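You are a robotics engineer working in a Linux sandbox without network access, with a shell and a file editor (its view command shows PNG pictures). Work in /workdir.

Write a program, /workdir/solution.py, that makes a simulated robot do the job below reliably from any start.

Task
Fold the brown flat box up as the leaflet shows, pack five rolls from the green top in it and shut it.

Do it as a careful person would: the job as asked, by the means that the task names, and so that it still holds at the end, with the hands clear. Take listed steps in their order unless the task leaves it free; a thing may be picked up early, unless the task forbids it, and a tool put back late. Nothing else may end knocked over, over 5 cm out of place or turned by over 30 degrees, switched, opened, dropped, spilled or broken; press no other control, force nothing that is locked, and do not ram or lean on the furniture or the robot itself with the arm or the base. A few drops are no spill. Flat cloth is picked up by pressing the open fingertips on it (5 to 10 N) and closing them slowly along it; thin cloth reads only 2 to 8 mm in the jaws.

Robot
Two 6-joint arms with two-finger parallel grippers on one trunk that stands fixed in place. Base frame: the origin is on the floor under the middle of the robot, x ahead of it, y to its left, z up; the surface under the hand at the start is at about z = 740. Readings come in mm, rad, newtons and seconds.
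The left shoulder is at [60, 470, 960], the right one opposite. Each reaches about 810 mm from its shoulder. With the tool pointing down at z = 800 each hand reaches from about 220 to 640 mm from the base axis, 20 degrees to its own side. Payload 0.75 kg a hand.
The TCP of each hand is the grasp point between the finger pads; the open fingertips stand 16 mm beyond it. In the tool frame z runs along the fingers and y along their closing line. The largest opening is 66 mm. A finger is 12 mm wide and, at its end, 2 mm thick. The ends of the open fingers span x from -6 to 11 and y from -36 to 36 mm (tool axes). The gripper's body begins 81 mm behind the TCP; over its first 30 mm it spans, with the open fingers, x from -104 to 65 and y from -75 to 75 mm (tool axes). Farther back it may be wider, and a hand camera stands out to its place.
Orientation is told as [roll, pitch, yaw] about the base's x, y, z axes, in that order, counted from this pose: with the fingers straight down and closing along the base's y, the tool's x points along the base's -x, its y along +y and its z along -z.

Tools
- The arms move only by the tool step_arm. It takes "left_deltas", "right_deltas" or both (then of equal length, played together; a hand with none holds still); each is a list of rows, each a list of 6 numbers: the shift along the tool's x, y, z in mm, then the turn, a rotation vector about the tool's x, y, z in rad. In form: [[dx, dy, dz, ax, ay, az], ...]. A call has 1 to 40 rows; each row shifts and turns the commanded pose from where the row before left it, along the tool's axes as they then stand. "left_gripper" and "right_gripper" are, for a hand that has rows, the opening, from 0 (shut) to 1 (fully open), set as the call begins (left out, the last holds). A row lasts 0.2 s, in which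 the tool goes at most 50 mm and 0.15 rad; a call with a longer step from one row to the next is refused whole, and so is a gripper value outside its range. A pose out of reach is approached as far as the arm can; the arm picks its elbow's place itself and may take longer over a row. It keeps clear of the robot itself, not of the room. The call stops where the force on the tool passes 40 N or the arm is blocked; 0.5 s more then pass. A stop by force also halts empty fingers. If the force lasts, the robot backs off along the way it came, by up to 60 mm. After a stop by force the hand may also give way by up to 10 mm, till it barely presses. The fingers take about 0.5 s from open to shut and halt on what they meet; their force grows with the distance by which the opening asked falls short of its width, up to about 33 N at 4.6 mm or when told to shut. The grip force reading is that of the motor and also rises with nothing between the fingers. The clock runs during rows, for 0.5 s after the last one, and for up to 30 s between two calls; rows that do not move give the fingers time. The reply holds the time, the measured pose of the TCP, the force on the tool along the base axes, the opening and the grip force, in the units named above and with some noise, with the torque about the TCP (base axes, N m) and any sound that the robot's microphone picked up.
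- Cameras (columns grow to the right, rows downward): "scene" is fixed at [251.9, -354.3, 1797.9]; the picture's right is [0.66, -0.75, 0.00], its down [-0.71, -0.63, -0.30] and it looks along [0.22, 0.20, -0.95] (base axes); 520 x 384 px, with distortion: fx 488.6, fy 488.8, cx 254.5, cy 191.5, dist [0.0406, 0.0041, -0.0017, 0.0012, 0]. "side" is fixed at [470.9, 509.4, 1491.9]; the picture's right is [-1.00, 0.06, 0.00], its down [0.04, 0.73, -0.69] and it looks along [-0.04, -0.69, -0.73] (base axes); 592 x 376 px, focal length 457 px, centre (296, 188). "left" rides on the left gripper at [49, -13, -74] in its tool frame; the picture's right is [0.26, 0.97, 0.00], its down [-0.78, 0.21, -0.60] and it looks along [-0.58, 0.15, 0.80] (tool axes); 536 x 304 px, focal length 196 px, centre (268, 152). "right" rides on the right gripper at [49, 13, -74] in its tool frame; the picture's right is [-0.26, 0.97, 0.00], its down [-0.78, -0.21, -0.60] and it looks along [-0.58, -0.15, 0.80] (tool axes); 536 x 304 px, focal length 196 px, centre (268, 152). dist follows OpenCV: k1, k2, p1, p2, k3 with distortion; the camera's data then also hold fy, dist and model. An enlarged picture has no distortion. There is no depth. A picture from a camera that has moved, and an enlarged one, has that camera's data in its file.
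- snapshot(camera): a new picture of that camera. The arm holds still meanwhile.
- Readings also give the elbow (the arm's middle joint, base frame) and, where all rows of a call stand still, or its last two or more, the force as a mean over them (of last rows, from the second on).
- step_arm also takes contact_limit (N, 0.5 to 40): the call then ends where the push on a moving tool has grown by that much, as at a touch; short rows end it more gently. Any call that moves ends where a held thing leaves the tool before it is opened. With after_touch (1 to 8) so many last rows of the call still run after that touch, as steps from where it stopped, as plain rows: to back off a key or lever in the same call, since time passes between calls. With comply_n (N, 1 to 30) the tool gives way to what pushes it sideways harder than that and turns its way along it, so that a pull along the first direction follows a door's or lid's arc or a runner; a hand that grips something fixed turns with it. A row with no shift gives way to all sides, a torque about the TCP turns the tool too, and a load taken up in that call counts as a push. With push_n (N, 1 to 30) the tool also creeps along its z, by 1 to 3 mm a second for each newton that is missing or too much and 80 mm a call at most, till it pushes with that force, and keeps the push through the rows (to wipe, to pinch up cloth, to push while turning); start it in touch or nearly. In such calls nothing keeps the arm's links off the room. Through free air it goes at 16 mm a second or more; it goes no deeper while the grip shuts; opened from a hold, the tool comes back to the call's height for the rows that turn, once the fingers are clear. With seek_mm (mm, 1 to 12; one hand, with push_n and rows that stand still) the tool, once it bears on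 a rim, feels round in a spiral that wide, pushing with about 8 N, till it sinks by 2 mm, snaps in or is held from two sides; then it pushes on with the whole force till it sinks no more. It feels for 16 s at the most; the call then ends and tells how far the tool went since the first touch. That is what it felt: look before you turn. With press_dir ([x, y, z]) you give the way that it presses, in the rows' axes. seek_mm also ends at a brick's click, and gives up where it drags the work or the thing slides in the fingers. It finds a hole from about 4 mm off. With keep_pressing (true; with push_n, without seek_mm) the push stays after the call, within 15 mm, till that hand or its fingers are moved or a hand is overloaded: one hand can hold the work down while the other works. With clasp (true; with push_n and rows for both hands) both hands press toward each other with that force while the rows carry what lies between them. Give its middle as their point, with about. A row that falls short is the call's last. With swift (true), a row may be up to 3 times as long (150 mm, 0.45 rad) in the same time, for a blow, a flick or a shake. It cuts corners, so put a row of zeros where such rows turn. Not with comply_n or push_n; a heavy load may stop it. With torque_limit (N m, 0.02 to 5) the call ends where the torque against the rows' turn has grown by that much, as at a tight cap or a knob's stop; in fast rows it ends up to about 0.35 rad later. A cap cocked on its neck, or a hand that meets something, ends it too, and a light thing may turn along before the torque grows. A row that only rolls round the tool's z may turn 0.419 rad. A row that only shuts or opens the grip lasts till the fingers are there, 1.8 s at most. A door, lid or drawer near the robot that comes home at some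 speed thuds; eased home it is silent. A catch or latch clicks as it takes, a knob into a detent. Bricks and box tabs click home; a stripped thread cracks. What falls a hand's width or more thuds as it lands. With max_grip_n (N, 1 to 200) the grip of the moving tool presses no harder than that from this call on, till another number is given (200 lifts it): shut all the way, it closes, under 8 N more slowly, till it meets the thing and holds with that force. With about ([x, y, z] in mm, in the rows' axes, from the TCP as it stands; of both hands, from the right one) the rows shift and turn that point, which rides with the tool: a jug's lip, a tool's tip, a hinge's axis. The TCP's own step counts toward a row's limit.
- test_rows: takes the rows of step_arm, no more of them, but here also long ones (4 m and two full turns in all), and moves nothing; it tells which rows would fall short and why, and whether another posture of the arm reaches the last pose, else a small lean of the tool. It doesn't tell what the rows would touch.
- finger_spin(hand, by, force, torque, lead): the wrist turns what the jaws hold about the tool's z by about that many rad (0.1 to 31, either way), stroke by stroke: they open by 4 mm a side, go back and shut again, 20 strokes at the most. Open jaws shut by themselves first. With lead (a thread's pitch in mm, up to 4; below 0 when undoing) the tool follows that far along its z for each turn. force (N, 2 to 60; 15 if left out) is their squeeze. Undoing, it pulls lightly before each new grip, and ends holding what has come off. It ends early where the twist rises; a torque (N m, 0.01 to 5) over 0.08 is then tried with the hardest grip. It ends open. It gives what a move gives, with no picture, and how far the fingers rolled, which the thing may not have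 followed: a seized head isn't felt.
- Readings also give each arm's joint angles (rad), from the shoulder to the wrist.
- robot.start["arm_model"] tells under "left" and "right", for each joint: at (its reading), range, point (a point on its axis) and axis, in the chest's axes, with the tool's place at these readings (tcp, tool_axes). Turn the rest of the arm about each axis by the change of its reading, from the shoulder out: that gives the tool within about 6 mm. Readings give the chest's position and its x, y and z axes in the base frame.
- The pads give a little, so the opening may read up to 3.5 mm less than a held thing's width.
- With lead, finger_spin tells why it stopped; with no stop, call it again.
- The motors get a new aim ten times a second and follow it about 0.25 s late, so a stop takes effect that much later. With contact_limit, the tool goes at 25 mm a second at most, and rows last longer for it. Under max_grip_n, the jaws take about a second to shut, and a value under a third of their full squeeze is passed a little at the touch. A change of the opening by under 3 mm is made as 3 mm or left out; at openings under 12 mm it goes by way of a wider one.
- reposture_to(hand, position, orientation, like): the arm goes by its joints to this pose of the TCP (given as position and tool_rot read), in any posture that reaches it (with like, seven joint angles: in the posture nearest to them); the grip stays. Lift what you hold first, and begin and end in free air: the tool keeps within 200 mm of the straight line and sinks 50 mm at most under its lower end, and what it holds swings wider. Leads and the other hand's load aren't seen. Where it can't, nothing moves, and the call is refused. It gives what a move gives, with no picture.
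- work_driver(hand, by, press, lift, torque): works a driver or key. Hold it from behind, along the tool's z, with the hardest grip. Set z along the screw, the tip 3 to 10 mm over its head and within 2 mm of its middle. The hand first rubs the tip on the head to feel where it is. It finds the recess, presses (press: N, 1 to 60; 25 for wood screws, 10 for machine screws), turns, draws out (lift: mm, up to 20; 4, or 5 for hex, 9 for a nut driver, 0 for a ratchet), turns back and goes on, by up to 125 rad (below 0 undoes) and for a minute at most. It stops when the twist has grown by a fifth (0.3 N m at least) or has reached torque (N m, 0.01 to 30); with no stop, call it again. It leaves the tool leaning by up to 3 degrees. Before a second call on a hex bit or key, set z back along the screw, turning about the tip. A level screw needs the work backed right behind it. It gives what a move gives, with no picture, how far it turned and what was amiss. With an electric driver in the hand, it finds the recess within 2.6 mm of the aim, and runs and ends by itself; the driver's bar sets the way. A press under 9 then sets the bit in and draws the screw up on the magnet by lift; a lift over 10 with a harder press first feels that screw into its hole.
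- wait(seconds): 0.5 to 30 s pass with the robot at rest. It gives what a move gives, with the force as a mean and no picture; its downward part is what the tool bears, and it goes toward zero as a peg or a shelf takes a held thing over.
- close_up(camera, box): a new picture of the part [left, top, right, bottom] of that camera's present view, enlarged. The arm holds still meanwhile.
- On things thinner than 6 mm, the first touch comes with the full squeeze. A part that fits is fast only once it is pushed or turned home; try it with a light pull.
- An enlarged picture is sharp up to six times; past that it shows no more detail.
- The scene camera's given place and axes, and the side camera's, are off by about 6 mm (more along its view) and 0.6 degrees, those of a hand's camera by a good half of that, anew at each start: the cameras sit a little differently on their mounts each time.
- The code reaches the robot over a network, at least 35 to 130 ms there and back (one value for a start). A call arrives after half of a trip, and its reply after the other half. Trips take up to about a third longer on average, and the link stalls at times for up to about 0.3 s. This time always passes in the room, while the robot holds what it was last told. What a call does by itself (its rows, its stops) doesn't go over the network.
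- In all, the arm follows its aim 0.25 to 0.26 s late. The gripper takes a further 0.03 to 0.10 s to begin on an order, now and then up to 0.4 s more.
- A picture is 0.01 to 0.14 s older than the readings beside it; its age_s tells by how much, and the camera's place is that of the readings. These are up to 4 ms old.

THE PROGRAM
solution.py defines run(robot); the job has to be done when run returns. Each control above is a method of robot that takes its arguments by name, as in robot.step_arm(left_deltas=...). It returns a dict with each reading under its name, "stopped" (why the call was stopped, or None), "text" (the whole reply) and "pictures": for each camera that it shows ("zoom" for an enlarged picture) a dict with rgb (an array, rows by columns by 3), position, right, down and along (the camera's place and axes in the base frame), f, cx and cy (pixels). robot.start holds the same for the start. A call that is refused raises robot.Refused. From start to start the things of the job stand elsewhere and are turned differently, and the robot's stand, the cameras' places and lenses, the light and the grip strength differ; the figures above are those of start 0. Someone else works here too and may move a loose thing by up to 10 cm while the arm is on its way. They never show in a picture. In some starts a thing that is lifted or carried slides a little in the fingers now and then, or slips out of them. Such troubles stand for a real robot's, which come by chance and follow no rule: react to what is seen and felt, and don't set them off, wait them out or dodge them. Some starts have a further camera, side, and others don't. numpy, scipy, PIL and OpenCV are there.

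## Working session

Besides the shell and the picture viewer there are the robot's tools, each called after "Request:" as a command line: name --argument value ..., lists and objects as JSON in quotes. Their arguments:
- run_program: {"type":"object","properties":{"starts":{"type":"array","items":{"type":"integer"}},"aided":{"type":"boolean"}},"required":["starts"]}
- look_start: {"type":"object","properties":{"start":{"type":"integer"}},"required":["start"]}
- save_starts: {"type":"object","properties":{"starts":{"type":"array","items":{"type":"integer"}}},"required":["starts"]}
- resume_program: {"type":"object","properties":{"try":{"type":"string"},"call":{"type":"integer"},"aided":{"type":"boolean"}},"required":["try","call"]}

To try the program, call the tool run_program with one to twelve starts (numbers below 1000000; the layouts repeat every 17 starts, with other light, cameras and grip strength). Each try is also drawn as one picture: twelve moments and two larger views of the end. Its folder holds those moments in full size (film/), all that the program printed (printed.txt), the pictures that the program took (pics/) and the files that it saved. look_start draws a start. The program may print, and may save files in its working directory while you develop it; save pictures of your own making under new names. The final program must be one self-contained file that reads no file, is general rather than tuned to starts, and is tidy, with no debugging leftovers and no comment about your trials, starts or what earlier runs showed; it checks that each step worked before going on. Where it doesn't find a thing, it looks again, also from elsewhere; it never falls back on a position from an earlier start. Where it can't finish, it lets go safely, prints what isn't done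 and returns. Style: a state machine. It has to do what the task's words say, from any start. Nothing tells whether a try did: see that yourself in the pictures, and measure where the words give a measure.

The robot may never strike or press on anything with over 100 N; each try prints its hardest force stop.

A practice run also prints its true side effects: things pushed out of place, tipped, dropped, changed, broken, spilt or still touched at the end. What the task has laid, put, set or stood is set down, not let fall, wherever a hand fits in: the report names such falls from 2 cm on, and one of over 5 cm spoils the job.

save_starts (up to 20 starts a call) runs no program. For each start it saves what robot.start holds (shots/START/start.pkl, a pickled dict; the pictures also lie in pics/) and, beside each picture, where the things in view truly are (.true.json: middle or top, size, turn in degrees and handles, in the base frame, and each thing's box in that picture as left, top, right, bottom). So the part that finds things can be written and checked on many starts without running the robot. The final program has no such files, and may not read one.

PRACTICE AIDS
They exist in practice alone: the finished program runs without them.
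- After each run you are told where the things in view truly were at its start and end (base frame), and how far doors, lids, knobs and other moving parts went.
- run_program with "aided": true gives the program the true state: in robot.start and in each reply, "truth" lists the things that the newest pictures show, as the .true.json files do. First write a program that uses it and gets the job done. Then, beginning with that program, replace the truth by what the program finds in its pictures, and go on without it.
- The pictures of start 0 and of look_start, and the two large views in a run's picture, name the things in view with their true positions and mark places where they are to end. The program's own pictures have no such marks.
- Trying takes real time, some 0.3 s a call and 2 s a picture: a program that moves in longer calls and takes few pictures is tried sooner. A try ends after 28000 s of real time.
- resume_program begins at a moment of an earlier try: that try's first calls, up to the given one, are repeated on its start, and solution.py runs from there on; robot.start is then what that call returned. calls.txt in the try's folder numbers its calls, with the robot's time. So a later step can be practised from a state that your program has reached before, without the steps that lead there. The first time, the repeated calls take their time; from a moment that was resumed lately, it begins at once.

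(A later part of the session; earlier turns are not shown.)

```bash
cd /workdir/dev; for f in fold0 fold1 fold2 two ear; do echo "#### $f"; cat $f.py; done
```

```text
#### fold0
from dbg import *
FLAP={'near side':(53.2,0),'far side':(53.2,0),'near wing':(44.7,-227),'far wing':(44.7,-227),'tuck':(45.1,0),'inner':(50.5,0)}
def hinge_frame(name,angles,along=0.0):
    """Origin on the crease; x outward in the parent's plane, z the parent's inner normal."""
    parent,point,axis,_=PANELS[name]
    a=vec(*axis,0)
    return panel_frames(angles)[parent]@frame(np.column_stack([np.cross(EZ,a),-a,EZ]),vec(*point,0)+np.abs(a)*along)
def jaws(H,inner,alpha,w,s,lean=0.0):
    R=turn_deg(-EY,alpha)@turn_deg(EX,lean)@np.column_stack([s*EY,s*EX,-EZ])
    return H@frame(R,np.array(inner,float)-R@vec(TIP_X,-s*w/2,TIP_Z))
def tell(rig,label,H,s,name,hand=None):
    hand=hand or h; a=rig.arms[hand]; T=inverse(H)@a.pose
    tips=[apply(T,[TIP_X,k*s*a.width/2,TIP_Z]) for k in (-1,1)]
    e=T[:3,1]*s; F=H[:3,:3].T@a.force
    tr=truth(rig.reply); b=tr.get('box')
    snd=[l for l in rig.reply['text'].split('\n') if ':' not in l or 'sound' in l or 'heard' in l]
    print(f"{label}: in {tips[0][0]:.0f},{tips[0][2]:.1f} out {tips[1][0]:.0f},{tips[1][2]:.0f} a{np.degrees(np.arctan2(e[2],e[0])):.0f} w{a.width:.1f} g{rig.reply[hand+'_grasp_force']:.0f} F{F[0]:.0f},{F[2]:.0f} th={tr.get(name)}",
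          f'box {b[0]:.0f} {b[1]:.0f} {b[3]:.0f}'+(f' UP {b[2]:.0f} {b[4]}' if b[2]>742 or b[4]>1 else '') if b else '', *snd)
def sync(rig,cam='scene'):
    """take hinge angles from the truth"""
    W=rig.world
    for k,v in truth(rig.reply).items():
        if k in HINGES: W.expect(k,v,0.5)
def best_sign(A,H):
    def cost(s):
        q=A.joints(jaws(H,(0,0,20),0,66,s))
        return 99 if q is None else abs(q[5])
    return min((1,-1),key=cost)
h='right'
def use(hand):
    global h; h=hand
def relook(rig):
    W=rig.world; v=rig.look(h); sync(rig); b=truth(rig.reply).get('box')
    if b:
        for i,(val,sg) in enumerate(((b[0],0.7),(b[1],0.7),(np.radians(b[3]),0.008))): W.reset(i,val,sg)
    else: W.loosen(5,1.5)
    return len(W.update(v,(6,4,2,1.5)))
def place(rig,name):
    return rig.world.box()@hinge_frame(name,{},FLAP[name][1])
def drag(rig,goal,P=10,v=-40):
    A=rig.arms[h]; W=rig.world; B=W.box()
    def T(B,z): return B@frame(DOWN,(TIP_X,v,z+TIP_Z))
    rig.move(h,T(B,70),66,max_grip_n=200); relook(rig); B=W.box()
    rig.move(h,T(B,10),step=20)
    rig.send(h,A.commands([T(B,2)],4,0.1)+A.commands([T(B,1)],0.5,0.1,P)+A.commands([T(goal,1)],15,0.05,P)+A.commands([T(goal,5)],2,0.1)+A.commands([T(goal,80)],30,0.1))
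    relook(rig); print('dragged',W.x[:2],np.degrees(W.x[2]),'goal',goal[:2,3],np.degrees(yaw_of(goal)))
#### fold1
from fold0 import *
FLAP['far side']=(53.2,45)
FLAP['far wing']=(44.7,-245)
def sin(a): return math.sin(math.radians(a))
def cos(a): return math.cos(math.radians(a))
ZP=-0.5
TOP=34
def goto_station(rig,goal,tol=12,v=-40):
    W=rig.world
    for k in range(4):
        if np.linalg.norm(W.box()[:2,3]-goal[:2,3])<tol and abs(yaw_of(W.box())-yaw_of(goal))<0.06: return
        drag(rig,goal,v=v)
def hover(rig,name,pose_of,w,top):
    A=rig.arms[h]; H=place(rig,name); s=best_sign(A,H)
    goal=pose_of(H,s,top)
    if np.linalg.norm(A.pose[:2,3]-goal[:2,3])>70 or A.pose[:3,1]@goal[:3,1]<0.8:
        travel(rig,pose_of(H,s,95),w,max_grip_n=200)
    rig.move(h,goal,w,max_grip_n=200)
    relook(rig); H=place(rig,name)
    return H,s
def pin_force(H):
    out=unit(H[:2,3]-SHOULDER[h][:2])@H[:2,0]
    return np.interp(out,(-0.7,0,0.7),(10,13,17))
def land(rig,name,d,w,P,tilt,top,at):
    A=rig.arms[h]
    H,s=hover(rig,name,lambda H,s,z:jaws(H,(-d,0,z),tilt,w,s),w,top)
    rig.move(h,jaws(H,(-d,0,top),tilt,w,s),settle=1)
    rig.move(h,jaws(H,(-d,0,5),tilt,w,s),step=15,settle=2,tolerance=0.8)
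    rig.send(h,A.commands([jaws(H,(-d,0,ZP+0.5),tilt,w,s)],4,0.1)+A.commands([jaws(H,(-d,0,ZP),tilt,w,s)],0.3,0.1,P,-s*w*at)); tell(rig,'down',H,s,name)
    return H,s
def span(L,d,th,a):
    over=L*sin(th-a)-d*sin(a)-1.35*cos(a)
    return (L*cos(th)+d)*cos(a)+(L*sin(th)-1.35)*sin(a)+1.35*sin(th-a)-0.087*over, over
def resync(rig):
    A=rig.arms[h]; r=rig.reply
    rig.reply=rig.robot.reposture_to(hand=h,position=list(r[h+'_position']),orientation=list(r[h+'_tool_rot']))
    A.sent=pose_read(r,h); A.read(rig.reply); A.aim=A.q.copy(); A.lag=A.q-joints_for(h,A.sent,A.q); A.press=0
def pushing(pose,n):
    return dict(push_n=n,press_dir=[float(x) for x in -pose[2,:3]],keep_pressing=True)
PUSH=11
def inner_tip(rig,H,s,A=None):
    A=A or rig.arms[h]
    return apply(inverse(H)@A.pose,[TIP_X,-s*A.width/2,TIP_Z])
def leave(rig,H,s,name,d,back,top):
    A=rig.arms[h]; w=A.width
    rig.move(h,jaws(H,(-d,0,ZP),back,w,s),twist=0.09,step=9,press=6,at=-s*w/2); tell(rig,'back',H,s,name)
    rig.send(h,A.commands([jaws(H,(-d,0,ZP),min(back,5),66,s)],25,0.14,2,-s*33)+A.commands([jaws(H,(-d,0,5),4,66,s)],5,0.1)
             +A.commands([jaws(H,(-d,0,top),4,66,s)],25,0.1),66,max_grip_n=200)
    tell(rig,'up',H,s,name); sync(rig); t=rig.reply['t']; print('  miss',A.pose[:3,3]-rig.world.tool(h,A.aim)[:3,3]); resync(rig); print('  resync',rig.reply['t']-t)
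def lever(rig,name):
    W=rig.world; A=rig.arms[h]; L=FLAP[name][0]; th=max(W.angle(name),0)+(name=='inner')*W.angle('rim')
    top=max(L*sin(th)+14,30)
    d=min(61-span(L,0,th,0)[0],18 if th>8 else 12)
    w=min(span(L,d,th,0)[0]+5,66)
    print('LEVER',name,round(th),round(d))
    H,s=land(rig,name,d,w,14,-2.4 if th<6 else -1.5,top,0.25 if th<6 else 0.45)
    rig.grip(h,w-22,rows=1,max_grip_n=7); tell(rig,'grip',H,s,name)
    w0=A.width; d=-inner_tip(rig,H,s)[0]; P=pin_force(H); a=0
    if rig.reply[h+'_grasp_force']>2:
        a=20
        rig.send(h,A.commands([jaws(H,(-d,0,ZP),6,w0,s)],5,0.025,P,-s*w0/2)+A.commands([jaws(H,(-d,0,ZP),16,w0-1-th/8,s)],5,0.03,P,-s*w0/2),**pushing(jaws(H,(0,0,0),7,w0,s),PUSH)); tell(rig,'half',H,s,name)
        if A.width>w0-13:
            rig.move(h,jaws(H,(-d,0,ZP),TOP,w0-2-th/4,s),step=5,twist=0.035,press=P,at=-s*w0/2,**pushing(jaws(H,(0,0,0),25,w0,s),PUSH)); tell(rig,'rolled',H,s,name)
        else: a=8
    leave(rig,H,s,name,d,a,L+12)
def squeeze(rig,name,last=118):
    W=rig.world; A=rig.arms[h]; L=FLAP[name][0]; th=W.angle(name)
    d=min(60.5-span(L,0,th,0)[0],L-12)
    print('SQUEEZE',name,round(th),round(d))
    w=min(span(L,d,th,0)[0]+6,66)
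    H,s=land(rig,name,d,w,13,2,L*sin(th)+14,0.5); P=pin_force(H)
    over=span(L,d,th,0)[1]
    path=[(a,min(last,a+math.degrees(math.asin(min((over+d*sin(a)+1.35*cos(a))/L,1))))) for a in (4,14,24,TOP)]
    path+=[(TOP,t) for t in np.linspace(path[-1][1],last,math.ceil((last-path[-1][1])/16)+1)[1:]]
    for a,t in path:
        w=span(L,d,t,a)[0]
        p=jaws(H,(-d,0,ZP),a,w,s)
        rig.move(h,p,w,twist=0.04,step=5,press=P+(t>90)*3,at=-s*w/2,max_grip_n=20,**pushing(between(A.pose,p,0.5),PUSH+(t>80)*4)); tell(rig,f'a{a} t{t:.0f} w{w:.0f}',H,s,name)
    leave(rig,H,s,name,d,6,L+12)
def astride(H,r,t,a,w,s,lean=0):
    """the middle between the fingertips on the flap, r from the crease"""
    mid=vec(r*cos(t),0,r*sin(t)+ZP-0.8)
    return jaws(H,mid-w/2*vec(cos(a),0,sin(a)),a,w,s,lean)
def best_lean(A,H,s):
    return max((0,10,-10),key=lambda l:min(min(abs(A.joints(jaws(H,(-20,0,30),a,2,s,l))[4]) for a in (25,32,39,46,52)),0.4)-abs(l)*1e-3)
def crease(rig,name,end=167,force=15):
    W=rig.world; A=rig.arms[h]; L=FLAP[name][0]; th=W.angle(name)
    r=L-13; a0=max(th-90,-12); H=place(rig,name); lean=best_lean(A,H,best_sign(A,H))
    print('CREASE',name,round(th),lean)
    w=np.interp(th,(40,75),(44,26))
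    H,s=hover(rig,name,lambda H,s,z:shift(0,0,z-L)@astride(H,L,th,a0,w,s,lean),w,L+18)
    rig.move(h,[shift(0,0,14)@astride(H,L-6,th,a0,w,s,lean),astride(H,r-2,th,a0,w,s,lean)],step=12,settle=1); tell(rig,'astride',H,s,name)
    rig.move(h,[astride(H,r-2,th+(a0+90-th)*k,a0,2,s,lean) for k in (0,0.5,1)],0,step=12,free=False); tell(rig,'grip',H,s,name)
    top=141 if L>50 else 138
    rig.move(h,[astride(H,r,t,t-90,2,s,lean) for t in np.linspace(a0+95,top,14)],free=False,press=2); tell(rig,f'top',H,s,name)
    def on(t,a,w):
        p=vec(r*cos(t)+1.0*sin(t),0,r*sin(t)-1.0*cos(t)+ZP-0.8)
        return jaws(H,p-w*vec(cos(a),0,sin(a)),a,w,s,lean*a/50)
    rig.move(h,on(top,top-92,12),12,free=False,press=7,at=s*6); tell(rig,f'open',H,s,name)
    rig.move(h,on(top+3,32,22),22,twist=0.06,free=False,press=10,at=s*11); tell(rig,f'open',H,s,name)
    for t in np.linspace(top+3,end,4 if end>155 else 2)[1:]:
        a=math.degrees(math.asin((r*sin(t)-3)/22))*0.5 if t>155 else 18
        rig.move(h,on(t,a,22),step=5,twist=0.07,press=np.interp(t,(top,end),(10,force)),at=s*11); tell(rig,f'flat{t:.0f}',H,s,name)
    rig.move(h,[on(t,10,22) for t in (140,120,100)]+[shift(0,0,30)@on(88,5,22)],step=8,free=False); tell(rig,'up',H,s,name); sync(rig)
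def edge_pose(H,L,t,a,g,w,s,lean=0):
    """the outer pad on the flap's edge, g from its tip"""
    tip=vec(L*cos(t)+1.35*sin(t)+g*sin(a),0,L*sin(t)-1.35*cos(t)-g*cos(a)+ZP-0.8)
    return jaws(H,tip-w*vec(cos(a),0,sin(a)),a,w,s,lean)
def scoop(rig,name,top=125,a0=-12):
    W=rig.world; A=rig.arms[h]; L=FLAP[name][0]; th=W.angle(name)
    H=place(rig,name); lean=0
    g=min(L*sin(th)-2.5,24)
    need=lambda t:(g*math.tan(math.radians(90+a0-t))+2.7/max(sin(t-a0),0.3))
    w=min(need(th)+14,66)
    print('SCOOP',name,round(th),round(g),round(w))
    H,s=hover(rig,name,lambda H,s,z:shift(0,0,z)@H@shift(6,0,0)@inverse(H)@edge_pose(H,L,th,a0,g,w,s),w,g+18)
    out=H@shift(6,0,0)@inverse(H)
    rig.move(h,[shift(0,0,g)@out@edge_pose(H,L,th,a0,g,w,s),out@edge_pose(H,L,th,a0,g,w,s)],step=12,settle=1); tell(rig,'astride',H,s,name)
    for t in np.linspace(th,90+a0,4):
        w=need(t)
        rig.move(h,edge_pose(H,L,t,a0,g,w,s),w-3 if t<89+a0 else 0,step=12,free=False); tell(rig,f't{t:.0f} w{w:.0f}',H,s,name)
    w=A.width
    rig.move(h,[edge_pose(H,L,t,t-90,g,w,s) for t in np.linspace(90+a0,top,10)],free=False,press=2); tell(rig,f'top',H,s,name)
    rest=0.59*(top-15)
    rig.move(h,[edge_pose(H,L,t,t-90,g,w,s) for t in np.linspace(top,max(rest+8,90+a0),6)],free=False); tell(rig,f'back',H,s,name)
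    rig.grip(h,40,rows=1); rig.move(h,shift(0,0,40)@A.pose); tell(rig,'up',H,s,name); sync(rig)
def fold(rig,name,target=85,**kw):
    for k in range(8):
        th=rig.world.angle(name)
        if th>target: break
        if th<24: lever(rig,name)
        elif th<43: squeeze(rig,name)
        else: crease(rig,name,**kw)
#### fold2
from e26 import *
AMAX=47
def span2(L,d,t,a):
    """opening at which the outer finger meets the flap, and how far up the pad its edge is"""
    if t<84.3+a: return span(L,d,t,a)
    return (d*sin(t)+1.35-1.35*-cos(t))/sin(t-a), span(L,d,t,a)[1]
def fold_pass(rig,name,last,N=9):
    W=rig.world; A=rig.arms[h]; L=FLAP[name][0]; th=max(W.angle(name),0)
    d=min(61-span(L,0,th,0)[0],12 if th<8 else 0.8*L); w=min(span(L,d,th,0)[0]+5,66)
    a0=np.interp(th,(6,10,30),(-2.4,-1.5,1))
    H=place(rig,name); lean=best_lean(A,H,best_sign(A,H))
    print('PASS',name,round(th),round(d),lean)
    H,s=land(rig,name,d,w,14,a0,max(L*sin(th)+14,30),np.interp(th,(6,10,30),(0.25,0.45,0.5)))
    P=pin_force(H)+2; pull=0
    if th<38:
        rig.grip(h,w-14,rows=1,max_grip_n=8); tell(rig,'grip',H,s,name)
        pin=-inner_tip(rig,H,s)[0]; d=A.width+0.5-span(L,0,th,0)[0]; pull=3
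    else: pin=d
    over=span(L,d,th,0)[1]
    def stuck(a): return a+math.degrees(math.asin(min((over+d*sin(a)+1.35*cos(a))/L,1)))
    rolls=np.linspace(0,AMAX,48); ts=[min(stuck(a),a+80) for a in rolls]
    end=last if ts[-1]-AMAX>43 else min(ts[-1],last)
    while span2(L,d,end,AMAX)[0]<3 or (end>140 and (L*cos(end)+d)*cos(AMAX+5.7)+(L*sin(end)-1.35)*sin(AMAX+5.7)<0): end-=1
    def pose(t,w=None):
        a=np.interp(t,ts,rolls); w=span2(L,d,t,a)[0] if w is None else w
        return jaws(H,(-pin-pull*(1+min((t-th)/40,1)),0,ZP),a,w,s,lean*np.clip((a-12)/20,0,1)),w
    first=A.commands([jaws(H,(-pin-pull,0,ZP),a0,A.width,s)],2,0.025,P,-s*A.width/4) if pull else []
    stops=np.linspace(th,end,math.ceil((end-th)/22)+1)
    for t0,t in zip(stops,stops[1:]):
        w=pose(t)[1]
        rig.send(h,first+A.commands([pose(k)[0] for k in np.linspace(t0,t,4)[1:]],4,0.035 if t0<25 else 0.06,P,-s*w/2),max(w-(6 if t<100 else 1.5),0),max_grip_n=N if t<70 else 13); first=[]
        tell(rig,f't{t:.0f} w{w:.0f}',H,s,name)
    rest=max(0.59*(end-15),th); pin=-inner_tip(rig,H,s)[0]; pull=0
    if end>100:
        p,w=pose((end+rest)/2); rig.send(h,A.commands([p],8,0.1,7,-s*w/2),w+1)
    rig.send(h,A.commands([jaws(H,(-pin,0,ZP),18,60,s)],25,0.14,3,-s*30)+A.commands([jaws(H,(-pin,0,2),5,66,s)],10,0.14)
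             +A.commands([jaws(H,(-pin,0,L+12),4,66,s)],25,0.1),66,max_grip_n=200)
    tell(rig,'up',H,s,name); sync(rig)
def fold_flap(rig,name,rest,last):
    use('right')
    for k in range(7):
        if rig.world.angle(name)>=rest: return
        fold_pass(rig,name,last)
#### two
from front import *
def travel(rig,goal,w=None,z=870,**o):
    A=rig.arms[h]; a=A.pose.copy(); a[2,3]=max(a[2,3],z); b=goal.copy(); b[2,3]=max(b[2,3],z)
    qa,qb=A.joints(a),joints_for(h,b)
    if abs(qb[3])>2: qb=joints_for(h,b,np.zeros(6))
    qa=qa+rig.world.x[JOINT_OFFSET[h]]
    way=[frame(arm_frames(h,qa+k*(qb-qa))[-1][:3,:3],a[:3,3]+k*(b[:3,3]-a[:3,3])) for k in np.linspace(0,1,7)]
    rig.move(h,way+[goal],w,step=45,twist=0.13,**o)
def slide(rig,goal,name='near side',v=0):
    use('right'); W=rig.world; A=rig.arms[h]; th=W.angle(name)
    H0=hinge_frame(name,{},v); s=best_sign(A,W.box()@H0); t=max(th,84)
    def pose(B,w,z=0): return shift(0,0,z)@astride(B@H0,36,t,t-90,w,s)
    up=A.pose.copy(); up[2,3]=max(up[2,3],870)
    rig.move(h,[up,pose(W.box(),40,70),pose(W.box(),40,45)],40,max_grip_n=200); relook(rig); B=W.box()
    rig.move(h,pose(B,40),step=15,settle=1); rig.move(h,pose(B,2),0,free=False)
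    rig.move(h,[pose(between(B,goal,k),2,1.5) for k in np.linspace(0,1,6)]+[pose(goal,2)],free=False,step=20,twist=0.06)
    rig.grip(h,40,rows=1); rig.move(h,pose(goal,40,70))
    W.x[POSE]=*goal[:2,3],yaw_of(goal); relook(rig); print('slid',W.x[:2],np.degrees(W.x[2]))
def hand_at(p,toward,tilt,spin=0):
    """fingers tilted toward an azimuth; spin 0: the camera looks that way"""
    return frame(turn_deg(EZ,toward)@turn_deg(-EY,tilt)@turn_deg(EZ,spin)@DOWN,p)
def calibrate_left(rig):
    use('left'); W=rig.world; A=rig.arms[h]; c=apply(W.box(),vec(0,150,0))
    rig.move(h,frame(DOWN,(300,200,950)),66)
    for d,z,az,tilt,spin in (((-20,90),130,-80,20,0),((-90,70),110,-60,15,-45),((20,70),100,-70,35,50),((-50,40),90,-75,40,-70)):
        rig.move(h,hand_at(c+vec(*d,z),az,tilt,spin)); print(relook(rig),np.degrees(W.x[JOINT_OFFSET['left']]),A.miss())
def grasp_pose(A,p,spin=0):
    az=math.degrees(math.atan2(*(p-SHOULDER[A.hand])[1::-1]))
    for tilt in range(0,50,5):
        T=hand_at(p,az,tilt,spin)
        if np.linalg.norm(apply(shift(0,0,80)@T,vec(0,0,-HAND))-SHOULDER[A.hand])<590: return T
def move_roll(rig,hand,p,q):
    use(hand); A=rig.arms[h]; T=grasp_pose(A,vec(*p[:2],TABLE_Z+19)); G=frame(turn(EZ*(math.atan2(*(vec(*q,0)-SHOULDER[h])[1::-1])-math.atan2(*(T[:3,3]-SHOULDER[h])[1::-1])))@T[:3,:3],(*q,TABLE_Z+20))
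    T=T@shift(-TIP_X,0,-6*(T[2,2]>-0.95))
    travel(rig,shift(0,0,30)@T,66,z=840,settle=1,max_grip_n=200); rig.move(h,T,step=15,settle=1); rig.grip(h,0); print('roll w',A.width)
    rig.move(h,[shift(0,0,80)@T,shift(0,0,80)@G,G],settle=1); rig.grip(h,66,rows=1); rig.move(h,shift(0,0,70)@G)
def pin(rig,hand,u,v,toward,tilt=30,P=24):
    use(hand); A=rig.arms[h]; B=rig.world.box()
    def T(z):
        t=hand_at((0,0,0),toward,tilt,180); return B@frame(t[:3,:3],vec(u,v,z)-t[:3,:3]@vec(-2.1,0,TIP_Z))
    travel(rig,T(90),50,max_grip_n=200); rig.move(h,T(10),step=25,settle=1)
    rig.send(h,A.commands([T(2)],4,0.1)+A.commands([T(1)],0.3,0.1,P)); say(rig,'pinned',h)
    return T
def unpin(rig,hand,T):
    use(hand); A=rig.arms[h]
    rig.send(h,A.commands([T(5)],2,0.1)+A.commands([T(110)],30,0.1))
def two_tips(H,a,b,s):
    """outer fingertip at a, inner at b"""
    d=a-b; w=np.linalg.norm(d)
    return jaws(H,b,math.degrees(math.atan2(d[2],d[0])),w,s),w
def front_job(rig):
    W=rig.world; T=pin(rig,'right',0,-35,90)
    use('left'); A=rig.arms[h]; lip=W.angle('rim')+W.angle('inner'); H=place(rig,'front'); s=best_sign(A,H)
    def outer(p,a,w=66): return jaws(H,p-w*xz(a),a,w,s)
    travel(rig,outer(vec(110,0,40),-35),66); relook(rig); H=place(rig,'front')
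    rig.move(h,[outer(vec(80,0,12),-35),outer(vec(62,0,3),-35)],step=12,settle=2); tell(rig,'near '+angles3(rig),H,s,'front')
    rig.move(h,outer(vec(56,0,0),-35),step=4,free=False,press=3,at=s*33); tell(rig,'down '+angles3(rig),H,s,'front')
    def on_wall(b): return outer(np.interp(b,(0,25,92),(48,48,48))*xz(b)+1.35*xz(b-90)+vec(0,0,1.5),np.interp(b,(0,45),(-35,-40)))
    for bs in ((0,),(5,10,20,30,45),(55,65,75,85,96)):
        rig.move(h,[on_wall(b) for b in bs],step=4,free=False); tell(rig,f'b{bs[-1]} '+angles3(rig),H,s,'front')
    rig.move(h,[on_wall(b) for b in (80,65,50)]+[shift(0,0,0)@H@shift(25,0,0)@inverse(H)@on_wall(45)],step=8,free=False); tell(rig,'off '+angles3(rig),H,s,'front')
    rig.move(h,H@shift(60,0,30)@inverse(H)@on_wall(45)); sync(rig)
    mark(rig,'raised',T=None)
def roll_left(rig,r=33):
    use('left'); W=rig.world; A=rig.arms[h]; b0=W.angle('front'); l0=W.angle('rim')+W.angle('inner')
    H=place(rig,'front')@shift(0,0,0); s=best_sign(A,H); H=H@shift(0,15*np.sign(H[0,1])*-1,0)
    lean=max((-15,15),key=lambda l:jaws(H,(0,0,0),0,0,s,l)[0,2])
    def tip(b,l,off=0):
        rim=min(l-5,88); p=52.9*xz(b)+7*xz(b+rim)+r*xz(b+l)
        return p+(1.35+off)*xz(b+l-90)+3*EX*np.clip((190-b-l)/40,0,1)
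    def pose(p,a,w): return jaws(H,p,a,w,s,lean)
    rig.move(h,[pose(tip(b0,l0,30),-20,66),pose(tip(b0,l0,8),-20,66)],66,step=15,settle=1); tell(rig,'at '+angles3(rig),H,s,'front')
    for path in (((b0,l0),(58,79),(70,90)),((78,94),(86,98))):
        rig.move(h,[pose(tip(b,l),-20,66) for b,l in path],step=4,free=False,settle=1,tolerance=3); tell(rig,f'{path[-1]} '+angles3(rig),H,s,'front')
    for l,a in ((105,-20),(122,-15),(140,-10),(155,-6),(168,-3),(180,0)):
        p=tip(90,l); w=(1.35-p[0])/cos(a)
        rig.move(h,pose(p,a,w),w if l<180 else 0,step=4,twist=0.06,free=False,press=np.interp(l,(100,180),(6,2)),at=-s*w/2,max_grip_n=200); tell(rig,f'l{l:.0f} w{w:.0f} p{p[0]:.0f},{p[2]:.0f} '+angles3(rig),H,s,'front')
    rig.grip(h,40,rows=1); tell(rig,'open '+angles3(rig),H,s,'front'); rig.move(h,shift(0,0,70)@A.pose); tell(rig,'up '+angles3(rig),H,s,'front'); sync(rig)
#### ear
from fold1 import *
def face_points(name,z,step=2.0):
    c=np.array(PANELS[name][3],np.float32)
    lo,hi=c.min(0),c.max(0)
    g=np.array([(u,v) for u in np.linspace(lo[0],hi[0],int((hi[0]-lo[0])/step)+1) for v in np.linspace(lo[1],hi[1],int((hi[1]-lo[1])/step)+1)])
    g=g[[cv2.pointPolygonTest(c,(float(u),float(v)),True)>-0.01 for u,v in g]]
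    return np.column_stack([g,np.full(len(g),z)])
def gap_for(points,pose,s):
    """opening at which the outer finger meets the points; pose is that of shut jaws on the pin"""
    p=apply(inverse(pose),points); t=TIP_Z-p[:,2]
    ok=(t>0)&(p[:,0]>-2.1-0.35*t)&(p[:,0]<7.2+0.22*t)
    return (s*p[ok,1]-0.087*t[ok]).max() if ok.any() else 0.0
def corner(name):
    s=1 if 'far' in name else -1; e=1 if 'front' in name else -1
    return vec(s*106.5,e*78.2,CARD/2),e*EY,-s*EX
def ear_stage(rig,name,psi,rho,P=12,roll=5,lean=0,wend=3):
    W=rig.world; A=rig.arms[h]; th0=W.angle(name); O,X,Y=corner(name)
    way=lambda g:cos(g)*X+sin(g)*Y
    pin=O+rho*way(psi)
    face=face_points(name,-CARD/2)
    def ear(t): return panel_frames({**W.angles(),name:t})[name]
    def pose(g,w,s,z=ZP,a=roll):
        c=way(g); H=frame(np.column_stack([c,np.cross(EZ,c),EZ]),pin)
        k=np.sign(np.cross(c,EZ)@way(psi))
        return jaws(H,(0,0,z),a,w,s,k*lean)
    def tip_on_ear(g):
        top=apply(ear(th0),vec(np.sign(O[0])*157.7,O[1],0))
        p=apply(inverse(ear(th0)),vec(*(pin+64*way(g))[:2],top[2]))
        return abs(p[1])-78.2 if p[1]*O[1]>0 else -99,-p[2]
    g0=max(g for g in range(-120,90) if tip_on_ear(g)[1]>11 and 5<tip_on_ear(g)[0]<45)
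    B=W.box()
    s=min((1,-1),key=lambda s:max(abs(A.joints(B@pose(g,30,s))[5]) for g in (g0,psi-90)))
    print('EAR',name,round(th0),'g0',g0,np.round(tip_on_ear(g0)))
    up=A.pose.copy(); up[2,3]=max(up[2,3],840)
    rig.move(h,[up,B@pose(g0,64,s,85,2),B@pose(g0,64,s,66,2)],64,max_grip_n=200); relook(rig); B=W.box()
    rig.move(h,B@pose(g0,64,s,60,2),settle=1)
    rig.send(h,A.commands([B@pose(g0,64,s,4,3)],15,0.1)+A.commands([B@pose(g0,64,s,ZP+0.5,3)],3,0.1)+A.commands([B@pose(g0,64,s,ZP,3)],0.3,0.1,P,-s*32))
    tell(rig,'down',B@pose(g0,0,s,0,0)@frame(np.column_stack([s*EY,s*EX,-EZ]),(TIP_X,0,TIP_Z)),s,name)
    def step(t,extra=0):
        g=min((t+psi)/2-90,g0+(t-th0)*1.0)
        w=max(gap_for(apply(ear(t),face),pose(g,0,s),s)+extra,wend)
        w=min(w,64)
        rig.move(h,B@pose(g,w,s),w,step=4,twist=0.11,press=P,at=-s*w/2,max_grip_n=20)
        tell(rig,f't{t:.0f} g{g:.0f} w{w:.0f}',B@pose(g,0,s,0,0)@frame(np.column_stack([s*EY,s*EX,-EZ]),(TIP_X,0,TIP_Z)),s,name)
        return g,w
    for t in np.linspace(th0,psi,5)[1:]: step(t)
    rest=0.59*(psi-15)
    step(psi-22)
    if psi>120: step(psi-45)
    g,w=step(rest,3)
    rig.move(h,[B@pose(g,w,s,3),B@pose(g,w,s,70)],step=20,free=False); sync(rig); say(rig,'up')

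def ear_squeeze(rig,name,r=34,depth=36):
    W=rig.world; A=rig.arms[h]; th0=W.angle(name); O,X,Y=corner(name); side=name.split()[0]+' side'
    a=W.angle(side); up=cos(a)*-Y+sin(a)*EZ; Yn=sin(a)*Y+cos(a)*EZ
    way=lambda g:cos(g)*X+sin(g)*Yn
    def pose(t,s,z=53-depth):
        half=(180-t)/2; mid=O+r*cos(half)*way(180-half)+z*up; c=way(90-half)
        R=np.column_stack([np.cross(s*c,-up),s*c,-up])
        return frame(R,mid-R@vec(TIP_X,0,TIP_Z))
    B=W.box()
    s=min((1,-1),key=lambda s:max(abs(A.joints(B@pose(t,s))[5]) for t in (th0,180)))
    print('EARSQ',name,round(th0))
    top=A.pose.copy(); top[2,3]=max(top[2,3],840)
    r0=r; r=min(r,25/sin((180-th0)/2)-12*0.8)
    rig.move(h,[top,B@pose(th0,s,85),B@pose(th0,s,66)],66,max_grip_n=200); relook(rig); B=W.box()
    rig.move(h,B@pose(th0,s,62),settle=1)
    rig.move(h,B@pose(th0,s),step=12,settle=1); say(rig,'down')
    for t in np.linspace(th0,180,6):
        w=2*(r+10)*sin((180-t)/2)
        rig.move(h,B@pose(t,s),w,step=6,free=False,max_grip_n=20); say(rig,f't{t:.0f} w{w:.0f}')
    rig.move(h,B@pose(100,s),66,free=False); say(rig,'open')
    rig.move(h,B@pose(100,s,75),free=False); say(rig,'up'); sync(rig)
```

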